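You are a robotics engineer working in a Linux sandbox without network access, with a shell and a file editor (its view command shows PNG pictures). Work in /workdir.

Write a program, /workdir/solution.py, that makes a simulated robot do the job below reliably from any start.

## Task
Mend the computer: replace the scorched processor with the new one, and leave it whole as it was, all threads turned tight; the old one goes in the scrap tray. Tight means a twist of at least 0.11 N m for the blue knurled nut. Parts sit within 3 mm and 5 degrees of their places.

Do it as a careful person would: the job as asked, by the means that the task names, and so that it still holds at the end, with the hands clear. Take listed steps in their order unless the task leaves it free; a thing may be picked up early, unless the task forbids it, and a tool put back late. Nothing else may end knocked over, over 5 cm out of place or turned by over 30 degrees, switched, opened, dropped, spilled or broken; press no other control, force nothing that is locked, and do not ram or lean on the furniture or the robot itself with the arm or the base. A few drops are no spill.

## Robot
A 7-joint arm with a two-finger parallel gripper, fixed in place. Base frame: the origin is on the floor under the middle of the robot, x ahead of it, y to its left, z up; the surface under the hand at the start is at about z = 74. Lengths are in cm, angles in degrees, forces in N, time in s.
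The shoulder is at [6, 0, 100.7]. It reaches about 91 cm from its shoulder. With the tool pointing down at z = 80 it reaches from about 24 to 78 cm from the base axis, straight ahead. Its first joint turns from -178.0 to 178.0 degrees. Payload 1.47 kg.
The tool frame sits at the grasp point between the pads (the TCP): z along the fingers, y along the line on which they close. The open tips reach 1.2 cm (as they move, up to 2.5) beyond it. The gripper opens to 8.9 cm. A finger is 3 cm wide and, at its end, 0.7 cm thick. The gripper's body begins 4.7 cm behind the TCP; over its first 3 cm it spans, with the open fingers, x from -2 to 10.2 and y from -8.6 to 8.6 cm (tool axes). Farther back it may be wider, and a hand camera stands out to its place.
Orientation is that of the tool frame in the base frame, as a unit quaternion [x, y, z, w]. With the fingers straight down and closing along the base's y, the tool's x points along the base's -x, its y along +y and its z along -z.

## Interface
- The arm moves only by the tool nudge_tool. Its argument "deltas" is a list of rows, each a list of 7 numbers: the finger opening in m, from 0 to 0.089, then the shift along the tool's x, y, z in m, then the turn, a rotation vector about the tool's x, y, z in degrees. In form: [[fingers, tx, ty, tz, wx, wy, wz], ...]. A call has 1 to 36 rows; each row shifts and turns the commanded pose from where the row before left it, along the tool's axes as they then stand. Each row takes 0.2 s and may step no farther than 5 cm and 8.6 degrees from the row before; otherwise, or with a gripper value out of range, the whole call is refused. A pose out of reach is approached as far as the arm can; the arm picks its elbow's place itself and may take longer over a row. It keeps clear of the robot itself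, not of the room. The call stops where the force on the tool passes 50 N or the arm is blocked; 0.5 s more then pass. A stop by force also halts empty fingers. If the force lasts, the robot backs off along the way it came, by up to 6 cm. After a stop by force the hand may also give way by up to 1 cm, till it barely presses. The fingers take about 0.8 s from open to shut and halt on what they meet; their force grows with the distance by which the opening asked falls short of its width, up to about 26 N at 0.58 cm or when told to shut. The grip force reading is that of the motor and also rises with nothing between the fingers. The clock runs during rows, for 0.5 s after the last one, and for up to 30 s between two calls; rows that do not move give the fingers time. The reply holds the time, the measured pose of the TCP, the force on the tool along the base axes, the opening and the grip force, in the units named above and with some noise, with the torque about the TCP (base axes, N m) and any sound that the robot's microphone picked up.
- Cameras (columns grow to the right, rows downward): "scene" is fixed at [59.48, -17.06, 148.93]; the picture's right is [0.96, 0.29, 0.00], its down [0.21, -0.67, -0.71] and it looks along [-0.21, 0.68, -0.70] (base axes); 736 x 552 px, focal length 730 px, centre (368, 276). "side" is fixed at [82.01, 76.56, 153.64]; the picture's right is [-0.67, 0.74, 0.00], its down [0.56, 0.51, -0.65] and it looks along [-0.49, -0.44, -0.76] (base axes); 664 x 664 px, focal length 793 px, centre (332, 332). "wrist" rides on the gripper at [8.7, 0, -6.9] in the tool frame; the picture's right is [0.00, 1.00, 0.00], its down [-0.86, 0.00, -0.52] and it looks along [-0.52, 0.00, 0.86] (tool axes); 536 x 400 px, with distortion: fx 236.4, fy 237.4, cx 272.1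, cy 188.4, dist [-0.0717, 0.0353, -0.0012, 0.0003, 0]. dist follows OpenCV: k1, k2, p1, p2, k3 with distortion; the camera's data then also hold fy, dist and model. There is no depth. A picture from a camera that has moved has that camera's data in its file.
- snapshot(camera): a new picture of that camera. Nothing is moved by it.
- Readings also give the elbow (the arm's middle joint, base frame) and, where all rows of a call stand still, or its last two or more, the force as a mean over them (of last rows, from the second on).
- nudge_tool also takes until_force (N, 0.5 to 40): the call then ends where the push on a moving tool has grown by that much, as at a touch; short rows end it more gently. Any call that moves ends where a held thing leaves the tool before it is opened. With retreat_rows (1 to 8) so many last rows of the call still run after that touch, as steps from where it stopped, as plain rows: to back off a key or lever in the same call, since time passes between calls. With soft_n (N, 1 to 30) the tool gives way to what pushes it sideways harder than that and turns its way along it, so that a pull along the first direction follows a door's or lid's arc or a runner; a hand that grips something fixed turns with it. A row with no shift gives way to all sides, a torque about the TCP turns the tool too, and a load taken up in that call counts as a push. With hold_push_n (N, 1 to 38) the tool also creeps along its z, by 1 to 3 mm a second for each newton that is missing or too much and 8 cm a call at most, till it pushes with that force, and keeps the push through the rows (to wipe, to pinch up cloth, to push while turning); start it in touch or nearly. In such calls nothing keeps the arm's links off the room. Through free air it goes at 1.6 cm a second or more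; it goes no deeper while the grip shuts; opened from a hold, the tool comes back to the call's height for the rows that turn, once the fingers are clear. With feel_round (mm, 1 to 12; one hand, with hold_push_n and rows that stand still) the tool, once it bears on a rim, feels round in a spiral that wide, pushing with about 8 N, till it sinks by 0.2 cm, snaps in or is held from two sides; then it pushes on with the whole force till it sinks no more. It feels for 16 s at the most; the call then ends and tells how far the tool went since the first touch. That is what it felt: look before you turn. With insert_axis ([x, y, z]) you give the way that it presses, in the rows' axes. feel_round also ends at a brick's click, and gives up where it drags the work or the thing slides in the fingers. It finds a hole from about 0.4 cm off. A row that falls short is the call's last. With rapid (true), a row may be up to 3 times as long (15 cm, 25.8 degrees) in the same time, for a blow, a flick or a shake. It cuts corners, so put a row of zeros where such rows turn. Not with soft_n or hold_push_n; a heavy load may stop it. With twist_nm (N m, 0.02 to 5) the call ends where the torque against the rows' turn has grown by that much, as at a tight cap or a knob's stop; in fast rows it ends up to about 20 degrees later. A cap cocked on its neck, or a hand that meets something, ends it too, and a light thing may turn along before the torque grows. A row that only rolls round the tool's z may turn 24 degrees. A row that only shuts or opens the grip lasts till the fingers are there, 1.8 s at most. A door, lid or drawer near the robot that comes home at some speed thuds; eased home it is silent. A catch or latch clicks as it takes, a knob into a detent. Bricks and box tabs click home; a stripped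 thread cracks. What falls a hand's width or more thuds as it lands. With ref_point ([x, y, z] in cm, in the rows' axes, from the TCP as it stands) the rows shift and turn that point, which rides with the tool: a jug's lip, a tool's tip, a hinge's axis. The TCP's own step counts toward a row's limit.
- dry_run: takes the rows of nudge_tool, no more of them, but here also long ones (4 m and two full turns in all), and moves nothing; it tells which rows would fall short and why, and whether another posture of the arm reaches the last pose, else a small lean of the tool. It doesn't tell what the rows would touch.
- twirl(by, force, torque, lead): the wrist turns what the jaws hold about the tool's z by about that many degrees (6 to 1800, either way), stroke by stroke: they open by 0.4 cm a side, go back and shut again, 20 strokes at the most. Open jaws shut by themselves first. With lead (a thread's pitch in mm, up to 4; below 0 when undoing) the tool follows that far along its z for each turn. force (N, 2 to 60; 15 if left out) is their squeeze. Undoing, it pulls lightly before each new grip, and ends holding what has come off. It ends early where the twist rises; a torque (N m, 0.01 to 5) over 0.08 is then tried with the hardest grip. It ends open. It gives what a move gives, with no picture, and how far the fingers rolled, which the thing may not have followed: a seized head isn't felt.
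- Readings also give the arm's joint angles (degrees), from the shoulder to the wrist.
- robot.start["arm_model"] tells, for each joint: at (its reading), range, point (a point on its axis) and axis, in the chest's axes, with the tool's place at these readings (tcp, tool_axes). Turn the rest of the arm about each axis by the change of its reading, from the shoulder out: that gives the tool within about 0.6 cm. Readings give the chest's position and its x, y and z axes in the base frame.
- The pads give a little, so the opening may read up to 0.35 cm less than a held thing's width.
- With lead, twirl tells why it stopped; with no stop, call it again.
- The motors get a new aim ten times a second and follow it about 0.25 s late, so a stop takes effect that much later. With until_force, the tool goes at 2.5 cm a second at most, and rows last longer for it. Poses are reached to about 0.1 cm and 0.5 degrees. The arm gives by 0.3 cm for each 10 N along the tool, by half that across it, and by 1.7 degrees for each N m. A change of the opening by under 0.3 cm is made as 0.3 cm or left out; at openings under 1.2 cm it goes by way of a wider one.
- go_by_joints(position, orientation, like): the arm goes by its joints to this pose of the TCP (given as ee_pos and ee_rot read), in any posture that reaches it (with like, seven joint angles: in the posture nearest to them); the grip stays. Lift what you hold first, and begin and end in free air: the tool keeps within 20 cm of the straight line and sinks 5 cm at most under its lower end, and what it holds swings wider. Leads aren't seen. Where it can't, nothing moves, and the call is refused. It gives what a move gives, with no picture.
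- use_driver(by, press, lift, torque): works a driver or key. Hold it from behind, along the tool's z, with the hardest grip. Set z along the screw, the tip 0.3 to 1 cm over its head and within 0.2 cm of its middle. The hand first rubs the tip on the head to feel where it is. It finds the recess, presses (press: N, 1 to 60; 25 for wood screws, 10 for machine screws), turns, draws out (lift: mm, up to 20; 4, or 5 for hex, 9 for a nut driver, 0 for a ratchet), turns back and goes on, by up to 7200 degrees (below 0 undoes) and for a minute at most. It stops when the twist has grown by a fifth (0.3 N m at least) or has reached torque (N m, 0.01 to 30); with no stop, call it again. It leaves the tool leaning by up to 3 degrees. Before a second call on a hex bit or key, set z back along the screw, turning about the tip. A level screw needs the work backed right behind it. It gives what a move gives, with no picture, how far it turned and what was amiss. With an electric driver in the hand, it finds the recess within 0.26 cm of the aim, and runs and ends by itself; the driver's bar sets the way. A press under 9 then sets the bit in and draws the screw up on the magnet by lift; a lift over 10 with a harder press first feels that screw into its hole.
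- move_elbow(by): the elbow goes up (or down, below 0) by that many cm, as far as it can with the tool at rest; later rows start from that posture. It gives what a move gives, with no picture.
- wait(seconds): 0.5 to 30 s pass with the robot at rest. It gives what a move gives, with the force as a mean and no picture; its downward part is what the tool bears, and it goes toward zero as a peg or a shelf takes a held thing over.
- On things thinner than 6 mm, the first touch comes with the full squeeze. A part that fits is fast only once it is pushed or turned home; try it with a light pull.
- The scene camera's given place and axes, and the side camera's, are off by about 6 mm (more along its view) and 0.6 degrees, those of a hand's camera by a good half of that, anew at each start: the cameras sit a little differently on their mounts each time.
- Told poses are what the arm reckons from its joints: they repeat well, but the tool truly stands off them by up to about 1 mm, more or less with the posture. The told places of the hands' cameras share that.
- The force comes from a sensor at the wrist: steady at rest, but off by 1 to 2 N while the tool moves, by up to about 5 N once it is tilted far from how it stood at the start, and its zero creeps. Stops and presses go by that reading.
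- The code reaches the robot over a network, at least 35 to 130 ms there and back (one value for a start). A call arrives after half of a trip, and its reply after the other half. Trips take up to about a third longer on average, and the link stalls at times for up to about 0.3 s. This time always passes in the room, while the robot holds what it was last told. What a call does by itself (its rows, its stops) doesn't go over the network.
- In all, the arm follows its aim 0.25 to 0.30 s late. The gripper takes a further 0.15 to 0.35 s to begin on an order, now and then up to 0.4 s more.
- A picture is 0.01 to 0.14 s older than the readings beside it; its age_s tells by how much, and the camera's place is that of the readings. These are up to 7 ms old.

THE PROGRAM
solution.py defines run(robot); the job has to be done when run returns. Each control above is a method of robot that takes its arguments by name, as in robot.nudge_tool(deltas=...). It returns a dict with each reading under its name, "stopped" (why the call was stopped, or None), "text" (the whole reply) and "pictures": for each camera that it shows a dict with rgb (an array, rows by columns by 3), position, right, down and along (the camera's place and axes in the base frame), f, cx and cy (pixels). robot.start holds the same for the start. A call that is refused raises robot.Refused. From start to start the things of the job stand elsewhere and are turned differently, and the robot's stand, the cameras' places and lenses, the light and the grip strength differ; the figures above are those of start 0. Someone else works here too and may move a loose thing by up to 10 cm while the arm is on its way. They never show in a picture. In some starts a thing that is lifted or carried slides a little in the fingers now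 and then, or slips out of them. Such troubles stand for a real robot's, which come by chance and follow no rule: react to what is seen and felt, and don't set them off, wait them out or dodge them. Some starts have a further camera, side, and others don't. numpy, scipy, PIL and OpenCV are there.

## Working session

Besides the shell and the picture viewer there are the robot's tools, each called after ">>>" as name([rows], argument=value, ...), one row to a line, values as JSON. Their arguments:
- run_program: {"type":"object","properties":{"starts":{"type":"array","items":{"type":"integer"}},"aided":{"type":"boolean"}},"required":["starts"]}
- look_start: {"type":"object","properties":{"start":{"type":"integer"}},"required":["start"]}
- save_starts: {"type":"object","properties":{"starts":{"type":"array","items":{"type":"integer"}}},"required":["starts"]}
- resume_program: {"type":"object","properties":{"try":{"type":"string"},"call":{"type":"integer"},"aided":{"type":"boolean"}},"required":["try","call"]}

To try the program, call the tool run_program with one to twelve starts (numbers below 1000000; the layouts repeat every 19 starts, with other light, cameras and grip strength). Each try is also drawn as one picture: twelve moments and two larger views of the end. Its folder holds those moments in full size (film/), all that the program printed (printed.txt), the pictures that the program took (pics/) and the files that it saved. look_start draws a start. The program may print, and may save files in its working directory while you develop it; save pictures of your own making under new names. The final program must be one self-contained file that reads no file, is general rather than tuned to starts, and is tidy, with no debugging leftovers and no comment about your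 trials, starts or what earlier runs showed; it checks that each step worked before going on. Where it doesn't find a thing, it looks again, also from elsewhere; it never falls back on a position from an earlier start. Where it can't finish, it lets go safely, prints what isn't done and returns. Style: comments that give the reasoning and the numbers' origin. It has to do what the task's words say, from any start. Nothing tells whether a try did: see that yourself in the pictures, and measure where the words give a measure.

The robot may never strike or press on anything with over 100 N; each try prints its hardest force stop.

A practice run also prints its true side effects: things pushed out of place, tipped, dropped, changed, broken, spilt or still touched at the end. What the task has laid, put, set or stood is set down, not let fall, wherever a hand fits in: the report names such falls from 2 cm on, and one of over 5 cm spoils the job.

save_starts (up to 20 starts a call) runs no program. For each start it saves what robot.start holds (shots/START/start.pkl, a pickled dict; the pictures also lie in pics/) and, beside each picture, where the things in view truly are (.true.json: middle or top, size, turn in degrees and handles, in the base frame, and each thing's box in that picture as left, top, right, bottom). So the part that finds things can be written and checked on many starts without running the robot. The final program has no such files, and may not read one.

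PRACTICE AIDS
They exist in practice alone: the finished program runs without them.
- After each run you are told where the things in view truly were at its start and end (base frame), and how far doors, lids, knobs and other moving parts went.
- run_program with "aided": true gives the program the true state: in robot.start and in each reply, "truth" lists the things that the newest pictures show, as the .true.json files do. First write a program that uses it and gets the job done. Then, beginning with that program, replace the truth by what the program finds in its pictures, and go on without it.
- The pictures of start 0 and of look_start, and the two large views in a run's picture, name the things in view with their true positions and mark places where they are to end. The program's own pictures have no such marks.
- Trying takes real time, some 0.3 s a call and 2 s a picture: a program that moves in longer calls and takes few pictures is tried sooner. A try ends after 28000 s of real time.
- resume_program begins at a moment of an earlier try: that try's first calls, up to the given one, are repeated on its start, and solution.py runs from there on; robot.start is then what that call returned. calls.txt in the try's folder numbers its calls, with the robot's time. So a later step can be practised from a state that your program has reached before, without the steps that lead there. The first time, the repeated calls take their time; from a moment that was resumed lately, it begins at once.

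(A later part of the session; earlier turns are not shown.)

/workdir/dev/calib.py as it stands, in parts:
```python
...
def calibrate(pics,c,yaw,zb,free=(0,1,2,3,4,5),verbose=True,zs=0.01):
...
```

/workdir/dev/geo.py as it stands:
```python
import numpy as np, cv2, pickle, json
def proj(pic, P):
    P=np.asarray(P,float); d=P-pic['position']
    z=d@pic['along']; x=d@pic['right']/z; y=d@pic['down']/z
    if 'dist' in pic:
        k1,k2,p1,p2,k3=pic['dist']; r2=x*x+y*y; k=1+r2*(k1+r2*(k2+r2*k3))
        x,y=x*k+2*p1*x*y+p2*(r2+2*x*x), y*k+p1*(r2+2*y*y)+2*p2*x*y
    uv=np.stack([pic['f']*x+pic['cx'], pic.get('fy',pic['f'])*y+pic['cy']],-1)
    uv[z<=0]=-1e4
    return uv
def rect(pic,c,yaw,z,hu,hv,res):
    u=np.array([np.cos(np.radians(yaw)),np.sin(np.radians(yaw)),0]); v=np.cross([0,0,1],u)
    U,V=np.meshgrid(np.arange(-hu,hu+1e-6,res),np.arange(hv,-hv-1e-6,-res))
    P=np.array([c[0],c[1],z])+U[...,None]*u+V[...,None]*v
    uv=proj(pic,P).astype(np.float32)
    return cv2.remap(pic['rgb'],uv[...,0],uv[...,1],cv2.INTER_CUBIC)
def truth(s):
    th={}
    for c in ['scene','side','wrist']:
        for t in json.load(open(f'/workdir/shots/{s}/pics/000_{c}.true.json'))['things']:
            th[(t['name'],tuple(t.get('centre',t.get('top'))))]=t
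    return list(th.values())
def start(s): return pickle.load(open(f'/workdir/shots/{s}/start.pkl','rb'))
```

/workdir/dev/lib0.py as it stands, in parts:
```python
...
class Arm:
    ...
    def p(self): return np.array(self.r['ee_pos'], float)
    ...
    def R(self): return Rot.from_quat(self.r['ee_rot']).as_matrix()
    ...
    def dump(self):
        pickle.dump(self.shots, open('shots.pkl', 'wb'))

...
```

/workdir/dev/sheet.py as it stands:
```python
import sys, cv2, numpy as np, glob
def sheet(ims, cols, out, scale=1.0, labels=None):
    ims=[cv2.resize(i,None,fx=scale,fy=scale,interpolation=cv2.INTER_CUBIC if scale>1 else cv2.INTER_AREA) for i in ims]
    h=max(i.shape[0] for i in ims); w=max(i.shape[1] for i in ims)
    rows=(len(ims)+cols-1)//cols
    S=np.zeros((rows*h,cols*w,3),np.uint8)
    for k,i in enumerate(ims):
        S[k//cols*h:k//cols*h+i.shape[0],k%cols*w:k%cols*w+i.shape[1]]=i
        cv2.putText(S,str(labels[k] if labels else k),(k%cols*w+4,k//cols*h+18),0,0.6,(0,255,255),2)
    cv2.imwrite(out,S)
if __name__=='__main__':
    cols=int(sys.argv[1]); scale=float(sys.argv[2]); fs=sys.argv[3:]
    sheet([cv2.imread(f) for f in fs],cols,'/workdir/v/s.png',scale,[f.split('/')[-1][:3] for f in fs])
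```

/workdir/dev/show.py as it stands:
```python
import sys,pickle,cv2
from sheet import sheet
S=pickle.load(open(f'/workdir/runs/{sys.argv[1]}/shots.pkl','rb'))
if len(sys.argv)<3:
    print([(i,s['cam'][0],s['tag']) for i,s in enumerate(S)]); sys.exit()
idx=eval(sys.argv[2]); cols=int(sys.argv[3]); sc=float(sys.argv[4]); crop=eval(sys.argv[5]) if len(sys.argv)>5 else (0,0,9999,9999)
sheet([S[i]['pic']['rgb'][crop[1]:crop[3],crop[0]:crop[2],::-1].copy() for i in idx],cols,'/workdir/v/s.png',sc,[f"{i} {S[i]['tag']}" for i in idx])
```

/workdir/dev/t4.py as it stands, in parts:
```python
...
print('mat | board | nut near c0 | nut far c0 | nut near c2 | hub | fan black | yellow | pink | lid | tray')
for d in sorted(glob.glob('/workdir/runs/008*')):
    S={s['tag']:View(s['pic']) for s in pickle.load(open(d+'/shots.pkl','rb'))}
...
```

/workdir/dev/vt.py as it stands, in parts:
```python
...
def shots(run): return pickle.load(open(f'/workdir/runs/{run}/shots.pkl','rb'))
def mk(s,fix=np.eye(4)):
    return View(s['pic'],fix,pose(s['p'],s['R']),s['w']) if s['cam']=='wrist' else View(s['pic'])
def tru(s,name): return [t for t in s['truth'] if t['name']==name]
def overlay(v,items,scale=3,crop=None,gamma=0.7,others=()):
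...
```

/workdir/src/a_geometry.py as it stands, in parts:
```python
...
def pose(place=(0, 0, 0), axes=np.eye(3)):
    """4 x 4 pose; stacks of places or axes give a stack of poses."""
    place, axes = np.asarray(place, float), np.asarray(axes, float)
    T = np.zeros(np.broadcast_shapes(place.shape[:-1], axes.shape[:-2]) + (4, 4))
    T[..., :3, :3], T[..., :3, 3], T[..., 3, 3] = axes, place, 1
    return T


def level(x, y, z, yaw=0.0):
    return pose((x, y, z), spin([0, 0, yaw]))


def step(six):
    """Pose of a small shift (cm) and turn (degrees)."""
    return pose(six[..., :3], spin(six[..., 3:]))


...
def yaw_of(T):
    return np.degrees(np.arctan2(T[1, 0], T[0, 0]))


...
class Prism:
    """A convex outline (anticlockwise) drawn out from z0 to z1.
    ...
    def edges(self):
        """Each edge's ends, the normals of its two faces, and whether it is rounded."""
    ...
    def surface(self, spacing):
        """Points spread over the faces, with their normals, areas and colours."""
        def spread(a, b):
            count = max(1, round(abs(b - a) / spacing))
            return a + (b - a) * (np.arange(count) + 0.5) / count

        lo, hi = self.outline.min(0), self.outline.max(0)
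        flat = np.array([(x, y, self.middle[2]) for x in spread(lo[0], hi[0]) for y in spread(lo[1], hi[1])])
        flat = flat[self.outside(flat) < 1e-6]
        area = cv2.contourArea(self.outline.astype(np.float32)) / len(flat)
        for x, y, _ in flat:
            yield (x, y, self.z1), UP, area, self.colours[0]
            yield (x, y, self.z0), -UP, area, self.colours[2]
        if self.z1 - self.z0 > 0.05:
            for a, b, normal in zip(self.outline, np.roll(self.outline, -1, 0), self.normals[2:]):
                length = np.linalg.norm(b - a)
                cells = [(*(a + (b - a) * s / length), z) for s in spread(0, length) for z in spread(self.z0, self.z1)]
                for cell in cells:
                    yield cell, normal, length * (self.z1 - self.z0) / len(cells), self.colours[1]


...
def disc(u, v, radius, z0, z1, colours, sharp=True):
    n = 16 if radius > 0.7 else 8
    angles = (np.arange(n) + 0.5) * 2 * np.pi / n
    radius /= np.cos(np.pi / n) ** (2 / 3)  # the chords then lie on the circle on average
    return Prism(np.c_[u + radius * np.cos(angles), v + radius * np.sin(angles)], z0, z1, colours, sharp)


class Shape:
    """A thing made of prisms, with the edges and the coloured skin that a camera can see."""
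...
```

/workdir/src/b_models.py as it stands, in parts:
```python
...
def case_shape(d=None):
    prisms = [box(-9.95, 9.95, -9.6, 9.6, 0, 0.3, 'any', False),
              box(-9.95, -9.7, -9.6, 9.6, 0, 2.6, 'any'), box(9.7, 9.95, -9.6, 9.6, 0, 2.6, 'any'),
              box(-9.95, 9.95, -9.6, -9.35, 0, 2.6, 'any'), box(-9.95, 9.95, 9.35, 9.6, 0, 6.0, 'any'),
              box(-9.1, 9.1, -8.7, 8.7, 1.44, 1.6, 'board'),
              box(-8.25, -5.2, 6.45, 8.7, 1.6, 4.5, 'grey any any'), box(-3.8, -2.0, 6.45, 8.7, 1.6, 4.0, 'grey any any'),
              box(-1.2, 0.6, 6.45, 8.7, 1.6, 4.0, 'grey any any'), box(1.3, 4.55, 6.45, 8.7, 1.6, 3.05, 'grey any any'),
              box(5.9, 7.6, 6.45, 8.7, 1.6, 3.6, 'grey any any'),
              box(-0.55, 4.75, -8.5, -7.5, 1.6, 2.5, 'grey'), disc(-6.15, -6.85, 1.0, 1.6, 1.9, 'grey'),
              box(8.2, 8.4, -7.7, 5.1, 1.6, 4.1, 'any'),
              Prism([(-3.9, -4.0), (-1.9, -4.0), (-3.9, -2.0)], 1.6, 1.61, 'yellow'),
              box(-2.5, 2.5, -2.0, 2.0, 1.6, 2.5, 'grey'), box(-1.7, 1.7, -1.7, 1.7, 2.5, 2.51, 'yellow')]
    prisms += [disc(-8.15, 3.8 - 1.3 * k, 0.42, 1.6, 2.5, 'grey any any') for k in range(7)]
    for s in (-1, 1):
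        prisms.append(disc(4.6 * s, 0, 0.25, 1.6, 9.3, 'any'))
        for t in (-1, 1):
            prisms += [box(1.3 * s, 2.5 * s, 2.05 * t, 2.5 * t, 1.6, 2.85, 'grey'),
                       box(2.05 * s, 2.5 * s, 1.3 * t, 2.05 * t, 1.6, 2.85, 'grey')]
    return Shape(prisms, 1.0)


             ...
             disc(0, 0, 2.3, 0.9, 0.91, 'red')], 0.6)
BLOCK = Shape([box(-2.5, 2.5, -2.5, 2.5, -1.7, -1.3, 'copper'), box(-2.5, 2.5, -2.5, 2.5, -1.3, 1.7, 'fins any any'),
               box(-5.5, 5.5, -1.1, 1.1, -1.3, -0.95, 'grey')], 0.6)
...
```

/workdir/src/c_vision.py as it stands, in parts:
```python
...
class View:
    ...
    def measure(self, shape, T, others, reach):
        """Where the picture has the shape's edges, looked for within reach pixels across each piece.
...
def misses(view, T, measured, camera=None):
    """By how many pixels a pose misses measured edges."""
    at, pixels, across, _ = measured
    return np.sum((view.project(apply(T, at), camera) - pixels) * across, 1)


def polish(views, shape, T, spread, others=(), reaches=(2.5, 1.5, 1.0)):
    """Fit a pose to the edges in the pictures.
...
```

>>> resume_program(try="011_start4", call=130, aided=true)

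```text
start 4: the program ran to its end; ended at 489 s after 177 calls; force stops 0; side effects: none; picture: runs/015_start4/film.png
truly, at the start (base frame, cm): new processor middle [25.9, 53.9, 76.1], turned -50.0 degrees; finned cooling block middle [40.7, 33.6, 78.7], turned -45.0 degrees; processor fan middle [40.7, 33.6, 81.3], turned -45.0 degrees; blue knurled nut middle [37.4, 36.8, 83.0], turned -45.0 degrees; blue knurled nut middle [43.9, 30.3, 83.0], turned -45.0 degrees; scrap tray top [60.2, 20.0, 74.4], turned -27.0 degrees; open computer case middle [40.7, 33.6, 78.6], turned -45.0 degrees; processor carrier middle [25.9, 53.9, 74.9], turned -50.0 degrees
truly, at the end (base frame, cm): new processor middle [25.9, 53.9, 76.1], turned -50.0 degrees; finned cooling block middle [34.4, 18.8, 75.7], turned -45.0 degrees; processor fan middle [25.8, 27.2, 74.9], turned -45.0 degrees; blue knurled nut middle [16.7, 37.8, 74.7], turned 60.0 degrees; blue knurled nut middle [19.5, 35.0, 74.7], turned 60.0 degrees; scorched processor middle [40.7, 13.8, 74.3], turned -45.0 degrees; scrap tray top [60.2, 20.0, 74.4], turned -27.0 degrees; open computer case middle [40.7, 33.6, 78.6], turned -45.0 degrees; scrap tray middle [60.2, 20.0, 75.2], turned -27.0 degrees; processor carrier middle [25.9, 53.9, 74.9], turned -50.0 degrees; computer leaflet middle [59.9, 55.3, 87.3], turned -60.0 degrees
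0.5 [10, 1, 1, 5, 5, 7]
0.75 [3, 3, 6, 7, 4, 0]
0.5 [9, 6, 7, 10, 5, 6]
0.75 [6, 6, 8, 6, 7, 6]
0.5 [8, 2, 3, 7, 3, 3]
0.75 [6, 4, 7, 6, 7, 2]
0.5 [3, 0, 0, 1, 1, 2]
0.75 [3, 2, 0, 0, 0, 0]
0.5 [8, 7, 3, 0, 2, 2]
0.75 [7, 4, 2, 5, 7, 3]
set t468 [14.06, -13.93, 76.78] h134.9 F [0.1, 0.2, -0.1] w 4.0 stopped in row 7: the force on the tool changed by as much as was asked; the commanded pose now lies on the row's line, as far along as the tool got
```

```bash
cd /workdir/dev; python show.py 015_start4 | tr -d "'" | cut -c1-900; python show.py 015_start4 "[0,3,6,7,12,13,18,19,24,28,29,33]" 4 1.15 "(100,40,440,340)"
```

```text
[(0, w, socket), (1, w, socket), (2, w, socket), (3, w, socket), (4, w, socket), (5, w, socket), (6, w, block), (7, w, block), (8, w, block), (9, w, block), (10, w, block), (11, w, block), (12, w, fan), (13, w, fan), (14, w, fan), (15, w, fan), (16, w, fan), (17, w, fan), (18, w, nut), (19, w, nut), (20, w, nut), (21, w, nut), (22, w, nut), (23, w, nut), (24, w, chip), (25, w, chip), (26, w, chip), (27, w, chip), (28, w, chip), (29, w, tray), (30, w, tray), (31, w, tray), (32, w, held), (33, w, held), (34, w, held), (35, w, old), (36, w, old), (37, w, empty), (38, w, empty), (39, w, empty), (40, w, empty)]
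```

View /workdir/v/s.png

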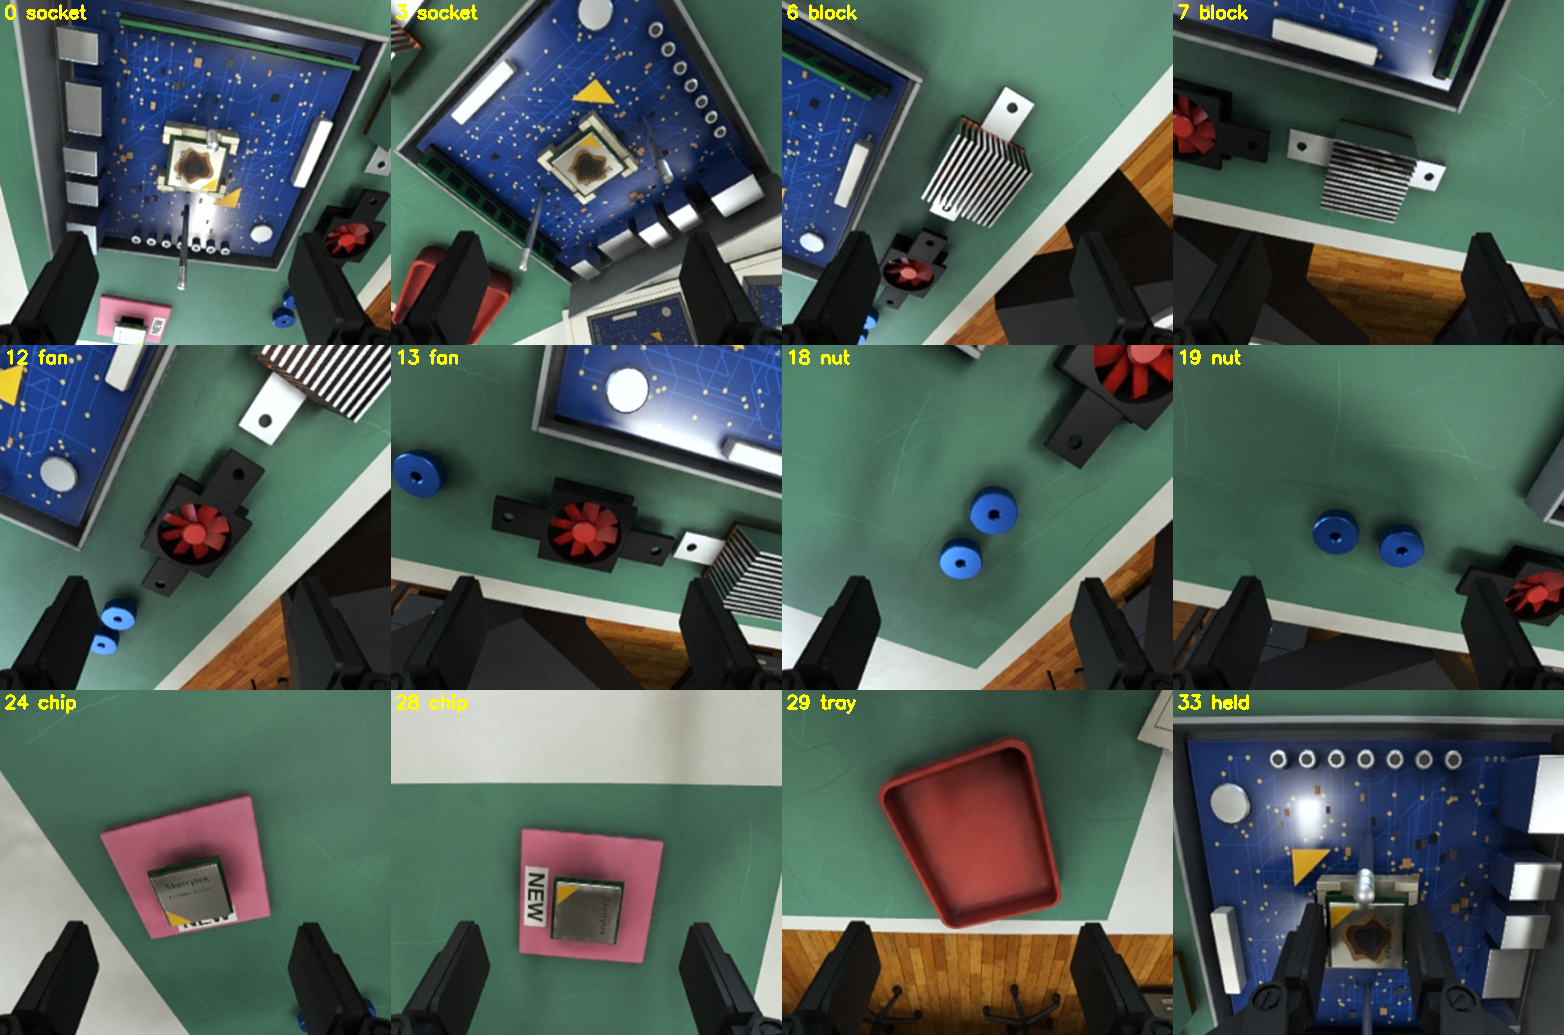

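```bash
cd /workdir/dev; python - <<'EOF'
from geo import truth
for t in truth(0): print({k:v for k,v in t.items() if k not in('box',)})
EOF
cat > dims.py <<'EOF'
from vt import *
import scipy.sparse as sp
from scipy.sparse.linalg import spsolve
D=dict(wu0=9.7,wu1=9.95,wv0=9.35,wv1=9.6,wz=2.6,bz=6.0,bu=9.1,bv=8.7,zb=1.6,pv0=6.45,pv1=8.7,
 p1a=-8.25,p1b=-5.2,p1z=4.5,p2a=-3.8,p2b=-2.0,p2z=4.0,p3a=-1.2,p3b=0.6,p3z=4.0,p4a=1.3,p4b=4.55,p4z=3.05,p5a=5.9,p5b=7.6,p5z=3.6,
 ca=-.55,cb=4.75,cc=-8.5,cd=-7.5,cz=2.5,ku=-6.15,kv=-6.85,kr=1.0,kz=1.9,ra=8.2,rb=8.4,rc=-7.7,rd=5.1,rz=4.1,tu=-3.9,tv=-4.0,tl=2.0,
 sb=2.0,so=2.5,si=2.05,sg=1.3,sz=2.85,s0=2.5,gold=1.7,qu=-8.15,qv=3.8,qp=1.3,qr=.42,qz=2.5,str_=.25,stz=9.3,
 nr=1.3,nh=.33,nz=.75,fw=2.5,fz=.9,fe=5.5,fv=1.1,ft=.55,fo=2.3,kw=2.5,kf=2.5,k1=-1.3,kt=1.7,ke=5.5,kev=1.1,ke0=-1.3,ke1=-.95,
 cw=2.0,c1=0.0,cl=1.8,ct=.275,ty=1.75,tx=.6,zblock=4.72,zfan=7.32,znut=9.0)
def build(d):
    class o: pass
    o.__class__; d=type('d',(),d)
    P=[box(-d.wu1,-d.wu0,-d.wv1,d.wv1,0,d.wz,'any'),box(d.wu0,d.wu1,-d.wv1,d.wv1,0,d.wz,'any'),box(-d.wu1,d.wu1,-d.wv1,-d.wv0,0,d.wz,'any'),box(-d.wu1,d.wu1,d.wv0,d.wv1,0,d.bz,'any'),
       box(-d.bu,d.bu,-d.bv,d.bv,d.zb-.04,d.zb,'board')]
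    P+=[box(getattr(d,f'p{k}a'),getattr(d,f'p{k}b'),d.pv0,d.pv1,d.zb,getattr(d,f'p{k}z'),'grey any any') for k in range(1,6)]
    P+=[box(d.ca,d.cb,d.cc,d.cd,d.zb,d.cz,'grey'),disc(d.ku,d.kv,d.kr,d.zb,d.kz,'grey'),box(d.ra,d.rb,d.rc,d.rd,d.zb,d.rz,'any'),
        Prism([(d.tu,d.tv),(d.tu+d.tl,d.tv),(d.tu,d.tv+d.tl)],d.zb,d.zb+.01,'yellow'),box(-d.so,d.so,-d.sb,d.sb,d.zb,d.s0,'grey'),box(-d.gold,d.gold,-d.gold,d.gold,d.s0,d.s0+.01,'yellow')]
    P+=[disc(d.qu,d.qv-d.qp*k,d.qr,d.zb,d.qz,'grey any any') for k in range(7)]
    for s in (-1,1):
        P.append(disc(4.6*s,0,d.str_,d.zb,d.stz,'any'))
        for t in (-1,1): P+=[box(d.sg*s,d.so*s,d.si*t,d.so*t,d.zb,d.sz,'grey'),box(d.si*s,d.so*s,d.sg*t,d.si*t,d.zb,d.sz,'grey')]
    return dict(case=P,nut=[disc(0,0,d.nr,-.75,d.nz,'nut'),disc(0,0,d.nh,-.76,d.nz+.01,'any')],
      fan=[box(-d.fw,d.fw,-d.fw,d.fw,-.9,d.fz,'dark'),box(-d.fe,d.fe,-d.fv,d.fv,d.ft,d.fz,'dark')],
      block=[box(-d.kw,d.kw,-d.kw,d.kw,-1.7,d.k1,'copper'),box(-d.kw,d.kw,-d.kf,d.kf,d.k1,d.kt,'fins any any'),box(-d.ke,d.ke,-d.kev,d.kev,d.ke0,d.ke1,'grey')],
      chip=[box(-d.cw,d.cw,-d.cw,d.cw,-.275,d.c1,'chip'),box(-d.cl,d.cl,-d.cl,d.cl,d.c1,d.ct,'grey'),Prism([(-d.ty,-d.ty),(-d.tx,-d.ty),(-d.ty,-d.tx)],d.ct,d.ct+.01,'yellow')])
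def ends(P): return np.array([(e[0],e[1]) for p in P for e in p.edges()])
keys=list(D)
# instances: (start, kind, frame key, local pose fn)
F={};pics=[]
def frame(key,t,z): F.setdefault(key,level(t['centre'][0],t['centre'][1],z,t['yaw'])); return key
loc=dict(case=lambda d:level(0,0,0),chip=lambda d:level(0,0,d['s0']+.275),block=lambda d:level(0,0,d['zblock']),fan=lambda d:level(0,0,d['zfan']),nA=lambda d:level(-4.6,0,d['znut']),nB=lambda d:level(4.6,0,d['znut']))
def st(key,n): return [(k if k[0]!='n' else 'nut',key,loc[k]) for k in list(loc)[:n+1]]
for r in [os for os in sorted(glob.glob('/workdir/runs/008*'))]+['/011_start4','/009_start0']:
    r=r.split('/')[-1]; S=shots(r); s=int(r.split('start')[1])
    for x in S:
        if x['tag'] in('c0','c1','c2'): pics.append((s,x,st(frame(('case',r),tru(x,'processor fan')[0],74),5)))
        if x['tag']=='cpu low': pics.append((s,x,[('chip',frame(('chip',r),tru(x,'new processor')[0],76.08),loc['case'])]))
S=shots('009_start0'); pics.append((0,S[15],st(('case','009_start0'),1)))
for x in shots('015_start4'):
    if x['tag'] in('socket','empty'): pics.append((4,x,st(('case','011_start4'),int(x['tag']=='socket'))))
    for tag,kind,name,z in (('block','block','finned cooling block',75.7),('fan','fan','processor fan',74.9),('nut','nut','blue knurled nut',74.75),('chip','chip','new processor',76.08),('old','chip','scorched processor',74.275)):
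        if x['tag']==tag: pics.append((4,x,[(kind,frame((tag,round(t['centre'][0])),t,z),loc['case']) for t in tru(x,name)]))
FIX={s:np.zeros(6) for s,_,_ in pics}; SH=np.zeros((len(pics),3)); Q={k:np.zeros(6) for k in F}
import calib
for s in FIX:
    P=[p for p in pics if p[0]==s and p[1]['tag'] in('c0','c1','c2')]; T=F[P[0][2][0][1]]
    FIX[s]=calib.calibrate([p[1]['pic'] for p in P],T[:2,3],yaw_of(T),75.6,verbose=False)[0][:6]
V=[mk(x) for _,x,_ in pics]
col={};n=len(keys)
for s in FIX: col[s]=n; n+=6
for k in F: col[k]=n; n+=6
c0=n; n+=3*len(pics); D0=dict(D)
for it,reach in enumerate((3,3,2.5,2,2,1.5,1.5,1.2,1.2,1,1)):
    B=build(D); shp={k:Shape(v,5) for k,v in B.items()}; E={k:ends(v) for k,v in B.items()}
    dB=[build({**D,k:D[k]+1e-3}) for k in keys]; dE={k:np.array([(ends(b[k])-E[k])/1e-3 for b in dB]) for k in B}
    rows=[];R=[];W=[];K=[]
    for i,(s,x,items) in enumerate(pics):
        v=V[i]; cam=lambda f,sh:pose(sh)@v.told@step(f); v.camera=cam(FIX[s],SH[i])
        things=[(shp[k],F[key]@step(Q[key])@l(D)) for k,key,l in items]
        for j,(k,key,l) in enumerate(items):
            T=things[j][1]; m=v.measure(*things[j],things[:j]+things[j+1:],reach); at=m[0]
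            if not len(at): continue
            a,b=E[k][:,0],E[k][:,1]; f=np.clip(np.einsum('nek,ek->ne',at[:,None]-a,b-a)/np.sum((b-a)**2,1),0,1)
            e=np.linalg.norm(a+f[...,None]*(b-a)-at[:,None],axis=2).argmin(1); f=f[np.arange(len(at)),e]
            r=misses(v,T,m); J=np.zeros((len(at),n))
            G=np.array([misses(v,T@pose(1e-3*ax),m)-r for ax in np.eye(3)]).T/1e-3
            dA=dE[k][:,e,0]*(1-f)[:,None]+dE[k][:,e,1]*f[:,None]
            dA+=np.array([(l({**D,kk:D[kk]+1e-3})-l(D))[:3,3]/1e-3 for kk in keys])[:,None]
            J[:,:len(keys)]=np.einsum('dnk,nk->nd',dA,G)
            for c,ax in enumerate(np.eye(6)*1e-3):
                J[:,col[s]+c]=(misses(v,T,m,cam(FIX[s]+ax,SH[i]))-r)/1e-3
                if c not in(3,4): J[:,col[key]+c]=(misses(v,F[key]@step(Q[key]+ax)@l(D),m)-r)/1e-3
                if c<3: J[:,c0+3*i+c]=(misses(v,T,m,cam(FIX[s],SH[i]+ax[:3]))-r)/1e-3
            rows.append(sp.csr_matrix(J)); R.append(r); W.append(m[3]); K+= [k]*len(r)
    J=sp.vstack(rows); R=np.concatenate(R); W0=np.concatenate(W); K=np.array(K)
    x0=np.r_[[D[k]-D0[k] for k in keys],np.concatenate(list(FIX.values())),np.concatenate(list(Q.values())),SH.ravel()]
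    sig=np.r_[[0.2 if it>1 else 0.01]*len(keys),[.3,.3,.4,.4,.4,.4]*len(FIX),[.2,.2,.03,1,1,1]*len(F),[.03]*SH.size]
    dx=np.zeros(n)
    for _ in range(5):
        r=R+J@dx; w=W0/.25/(1+(r/(.4*reach))**2); H=(J.T@sp.diags(w)@J).toarray()+np.diag(sig**-2.)
        dx=-np.linalg.solve(H,J.T@(w*R)+x0/sig**2)
    for c,k in enumerate(keys): D[k]+=dx[c]
    for s in FIX: FIX[s]=FIX[s]+dx[col[s]:col[s]+6]
    for k in F: Q[k]=Q[k]+dx[col[k]:col[k]+6]
    SH+=dx[c0:].reshape(-1,3)
    if it%3==1: print(it,{k:round(np.median(np.abs(r[(K==k)&(W0>.1)])),2) for k in B})
sd=np.sqrt(np.diag(np.linalg.inv(H)))
print(' '.join('%s=%.2f%s'%(k,D[k],'?' if sd[c]>.04 else '') for c,k in enumerate(keys)))
print(SH.std(0)); print({str(k):np.round(Q[k][[0,1,2,5]],2).tolist() for k in F if k[0]!='chip'})
pickle.dump((D,FIX,{k:F[k]@step(Q[k]) for k in F}),open('dims.pkl','wb'))
EOF
time python dims.py
```

```text
{'name': 'new processor', 'centre': [29.5, 57.1, 76.1], 'size': [4.0, 4.0, 0.6], 'yaw': -33.0, 'tilt': 0, 'foot_top_z': [75.8, 76.3]}
{'name': 'finned cooling block', 'centre': [40.7, 40.7, 78.7], 'size': [11.0, 5.0, 3.4], 'yaw': -45.0, 'tilt': 0, 'foot_top_z': [77.0, 80.4]}
{'name': 'processor fan', 'centre': [40.7, 40.7, 81.3], 'size': [11.0, 5.0, 1.8], 'yaw': -45.0, 'tilt': 0, 'foot_top_z': [80.4, 82.2]}
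{'name': 'blue knurled nut', 'centre': [37.4, 43.9, 83.0], 'size': [2.6, 2.6, 1.5], 'yaw': -45.0, 'tilt': 0, 'foot_top_z': [82.3, 83.8]}
{'name': 'blue knurled nut', 'centre': [43.9, 37.4, 83.0], 'size': [2.6, 2.6, 1.5], 'yaw': -45.0, 'tilt': 0, 'foot_top_z': [82.3, 83.8]}
{'name': 'scrap tray', 'top': [61.8, 30.0, 74.4], 'size': [11.4, 8.4], 'yaw': -45.0}
{'name': 'processor carrier', 'centre': [29.5, 57.1, 74.9], 'size': [8.5, 8.5, 1.8], 'yaw': -33.0, 'tilt': 0, 'foot_top_z': [74.0, 75.8]}
1 {'case': np.float64(0.49), 'nut': np.float64(0.5), 'fan': np.float64(0.42), 'block': np.float64(0.59), 'chip': np.float64(0.59)}Traceback (most recent call last):
  File "/workdir/dev/dims.py", line 54, in <module>
    B=build(D); shp={k:Shape(v,5) for k,v in B.items()}; E={k:ends(v) for k,v in B.items()}
                       ~~~~~^^^^^
  File "/workdir/src/a_geometry.py", line 143, in __init__
    self._spread_skin(spacing)
    ~~~~~~~~~~~~~~~~~^^^^^^^^^
  File "/workdir/src/a_geometry.py", line 159, in _spread_skin
    cells = [cell for prism in self.prisms for cell in prism.surface(spacing)]
                                                       ~~~~~~~~~~~~~^^^^^^^^^
  File "/workdir/src/a_geometry.py", line 110, in surface
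    area = cv2.contourArea(self.outline.astype(np.float32)) / len(flat)
           ~~~~~~~~~~~~~~~~~~~~~~~~~~~~~~~~~~~~~~~~~~~~~~~~~^~~~~~~~~~~
ZeroDivisionError: float division by zero

real	0m26.084s
user	0m25.628s
sys	0m0.734s
```

```bash
cd /workdir/dev; sed -i 's/flat = flat\[self.outside(flat) < 1e-6\]/flat = flat[self.outside(flat) < 0.01]/' ../src/a_geometry.py; time python dims.py
```

```text
1 {'case': np.float64(0.49), 'nut': np.float64(0.5), 'fan': np.float64(0.42), 'block': np.float64(0.59), 'chip': np.float64(0.59)}
4 {'case': np.float64(0.37), 'nut': np.float64(0.43), 'fan': np.float64(0.31), 'block': np.float64(0.34), 'chip': np.float64(0.36)}Traceback (most recent call last):
  File "/workdir/dev/dims.py", line 54, in <module>
    B=build(D); shp={k:Shape(v,5) for k,v in B.items()}; E={k:ends(v) for k,v in B.items()}
                       ~~~~~^^^^^
  File "/workdir/src/a_geometry.py", line 143, in __init__
    self._spread_skin(spacing)
    ~~~~~~~~~~~~~~~~~^^^^^^^^^
  File "/workdir/src/a_geometry.py", line 159, in _spread_skin
    cells = [cell for prism in self.prisms for cell in prism.surface(spacing)]
                                                       ~~~~~~~~~~~~~^^^^^^^^^
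  File "/workdir/src/a_geometry.py", line 110, in surface
    area = cv2.contourArea(self.outline.astype(np.float32)) / len(flat)
           ~~~~~~~~~~~~~~~~~~~~~~~~~~~~~~~~~~~~~~~~~~~~~~~~~^~~~~~~~~~~
ZeroDivisionError: float division by zero

real	0m27.418s
user	0m27.172s
sys	0m0.561s
```

```bash
cd /workdir/dev; sed -i 's/^keys=list(D)/keys=list(D); Shape._spread_skin=lambda *a:None/' dims.py; time python dims.py
```

```text
1 {'case': np.float64(0.49), 'nut': np.float64(0.5), 'fan': np.float64(0.42), 'block': np.float64(0.59), 'chip': np.float64(0.59)}
4 {'case': np.float64(0.37), 'nut': np.float64(0.43), 'fan': np.float64(0.31), 'block': np.float64(0.34), 'chip': np.float64(0.36)}
7 {'case': np.float64(0.21), 'nut': np.float64(0.36), 'fan': np.float64(0.27), 'block': np.float64(0.25), 'chip': np.float64(0.24)}
10 {'case': np.float64(0.2), 'nut': np.float64(0.34), 'fan': np.float64(0.26), 'block': np.float64(0.22), 'chip': np.float64(0.21)}
wu0=9.71 wu1=9.98 wv0=9.47 wv1=9.47 wz=2.83 bz=6.21 bu=9.17 bv=8.66 zb=1.90 pv0=6.51 pv1=8.66 p1a=-8.29 p1b=-5.29 p1z=4.82 p2a=-3.89 p2b=-2.10 p2z=4.22 p3a=-1.31 p3b=0.50 p3z=4.21 p4a=1.24 p4b=4.39 p4z=3.21 p5a=5.80 p5b=7.39 p5z=3.81 ca=-0.58 cb=4.58 cc=-8.34 cd=-7.46 cz=2.80 ku=-6.21 kv=-6.81 kr=0.92 kz=2.18 ra=8.33 rb=8.56 rc=-7.73 rd=5.26 rz=4.20 tu=-3.88 tv=-3.93 tl=2.06 sb=2.00 so=2.49 si=2.06 sg=1.30 sz=3.03 s0=2.67 gold=1.70 qu=-8.20 qv=3.80 qp=1.30 qr=0.40 qz=2.80 str_=0.23 stz=9.46 nr=1.29 nh=0.30 nz=0.86 fw=2.47 fz=0.86 fe=5.48 fv=1.08 ft=0.42 fo=2.30? kw=2.51 kf=2.35 k1=-1.64 kt=1.68 ke=5.52 kev=1.09 ke0=-1.20 ke1=-1.19 cw=1.78 c1=0.28 cl=1.78 ct=0.28 ty=1.78 tx=0.43 zblock=5.06 zfan=7.65 znut=9.14
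[0.02689558 0.02241763 0.06320357]
{"('case', '008_start1')": [0.03, 0.03, -0.02, 0.26], "('case', '008_start10')": [0.03, -0.1, 0.0, 0.39], "('case', '008_start12')": [0.08, -0.03, -0.01, 0.15], "('case', '008_start13')": [-0.03, -0.01, -0.02, -0.04], "('case', '008_start16')": [-0.03, -0.01, -0.01, 0.09], "('case', '008_start17')": [-0.14, 0.08, -0.0, 0.13], "('case', '008_start2')": [-0.13, 0.02, -0.03, -0.17], "('case', '008_start5')": [-0.09, 0.07, -0.01, -0.12], "('case', '008_start6')": [-0.18, 0.01, -0.01, -0.12], "('case', '008_start7')": [-0.14, 0.05, -0.02, 0.18], "('case', '008_start8')": [-0.09, -0.05, -0.01, -0.23], "('case', '008_start9')": [-0.08, 0.05, -0.01, 0.37], "('case', '011_start4')": [-0.05, -0.12, -0.13, -0.24], "('case', '009_start0')": [0.06, -0.09, -0.0, 0.1], "('block', 34)": [-0.02, -0.12, 0.07, -0.11], "('fan', 26)": [-0.06, -0.08, 0.1, -0.43], "('nut', 17)": [-0.06, 0.0, -0.03, 0.12], "('nut', 20)": [-0.03, 0.01, -0.04, -0.14], "('old', 41)": [0.0, -0.07, -0.02, -0.44]}
real	0m47.379s
user	0m46.862s
sys	0m0.924s
```

```bash
cd /workdir/dev; sed -i 's/enumerate((3,3,2.5,2,2,1.5,1.5,1.2,1.2,1,1))/enumerate((3,2,1.5,1.2,1.2,1,1,1,1,1,1))/; s/\[0.2 if it>1 else 0.01\]\*len(keys)/[0.15 if it>2 and k not in PIN else 0.002 for k in keys]/; s/\[.2,.2,.03,1,1,1\]/[.2,.2,.08,1,1,1]/; s/^keys=list(D);/PIN=("zb","zblock","zfan","znut","kf"); D.update(p1a=-8.3,p1b=-5.3,p2a=-3.9,p2b=-2.1,p3a=-1.3,p3b=.5,p4a=1.2,p4b=4.4,p5a=5.8,p5b=7.4,p4z=2.95,ca=-.6,cb=4.6,cc=-8.35,cd=-7.45,kr=.92,ku=-6.2,kv=-6.8,ra=8.3,rb=8.5,rz=3.95,qu=-8.2,qr=.4,tv=-3.9,wv0=9.3,wv1=9.55); keys=list(D);/' dims.py; python dims.py | tail -4 | head -3
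cat > ov.py <<'EOF'
from vt import *
exec(open('dims.py').read().split('def ends')[0])
D,FIX,F=pickle.load(open('dims.pkl','rb')); Shape._spread_skin=lambda *a:None
B={k:Shape(v,5) for k,v in build(D).items()}
S=shots('015_start4'); ims=[]
for i,k,key,sc in ((2,'chip',('case','011_start4'),6),(25,'chip',('chip',26),5),(8,'block',('block',34),2.6),(7,'block',('block',34),2.6),(14,'fan',('fan',26),2.6),(20,'nut',('nut',17),7),(39,'case',('case','011_start4'),5),(26,'chip',('chip',26),5)):
    v=mk(S[i],step(FIX[4])); T=F[key]@level(0,0,D['s0']+.275 if i==2 else 0)
    T,q=polish([v],B[k],T,[.1,.1,0,0,0,.5],reaches=(1.2,1))
    ims.append(overlay(v,[(B[k],T)],sc,(0,200)) if k!='case' else overlay(v,[(B[k],T),(NUT,T@level(0,0,2.5,0)@level(0,0,0)@np.diag([1e-3,1e-3,1e-3,1]))],sc,(1,200)))
sheet(ims,4,'/workdir/v/s.png',1)
EOF
python ov.py
```

```text
10 {'case': np.float64(0.2), 'nut': np.float64(0.35), 'fan': np.float64(0.24), 'block': np.float64(0.24), 'chip': np.float64(0.26)}
wu0=9.72 wu1=9.99 wv0=9.41? wv1=9.55? wz=2.53 bz=5.90 bu=9.18 bv=8.67 zb=1.60 pv0=6.51 pv1=8.67 p1a=-8.31 p1b=-5.29 p1z=4.52 p2a=-3.90 p2b=-2.10 p2z=3.92 p3a=-1.31 p3b=0.50 p3z=3.91 p4a=1.24 p4b=4.40 p4z=2.91 p5a=5.81 p5b=7.40 p5z=3.51 ca=-0.58 cb=4.58 cc=-8.35 cd=-7.47 cz=2.50 ku=-6.22 kv=-6.82 kr=0.93 kz=1.88 ra=8.33 rb=8.57 rc=-7.70 rd=5.23 rz=3.97 tu=-3.89 tv=-3.94 tl=2.06 sb=1.99 so=2.50 si=2.07 sg=1.30 sz=2.73 s0=2.45 gold=1.69 qu=-8.21 qv=3.80 qp=1.30 qr=0.40 qz=2.50 str_=0.23 stz=9.17 nr=1.29 nh=0.30 nz=0.72 fw=2.48 fz=0.88 fe=5.47 fv=1.08 ft=0.45 fo=2.30? kw=2.49 kf=2.50 k1=-1.11 kt=1.78 ke=5.52 kev=1.09 ke0=-1.17 ke1=-1.14 cw=2.00 c1=-0.21 cl=1.77 ct=0.16 ty=1.77 tx=0.40 zblock=4.72 zfan=7.32 znut=9.00
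[0.02091315 0.01771032 0.03127456]
```

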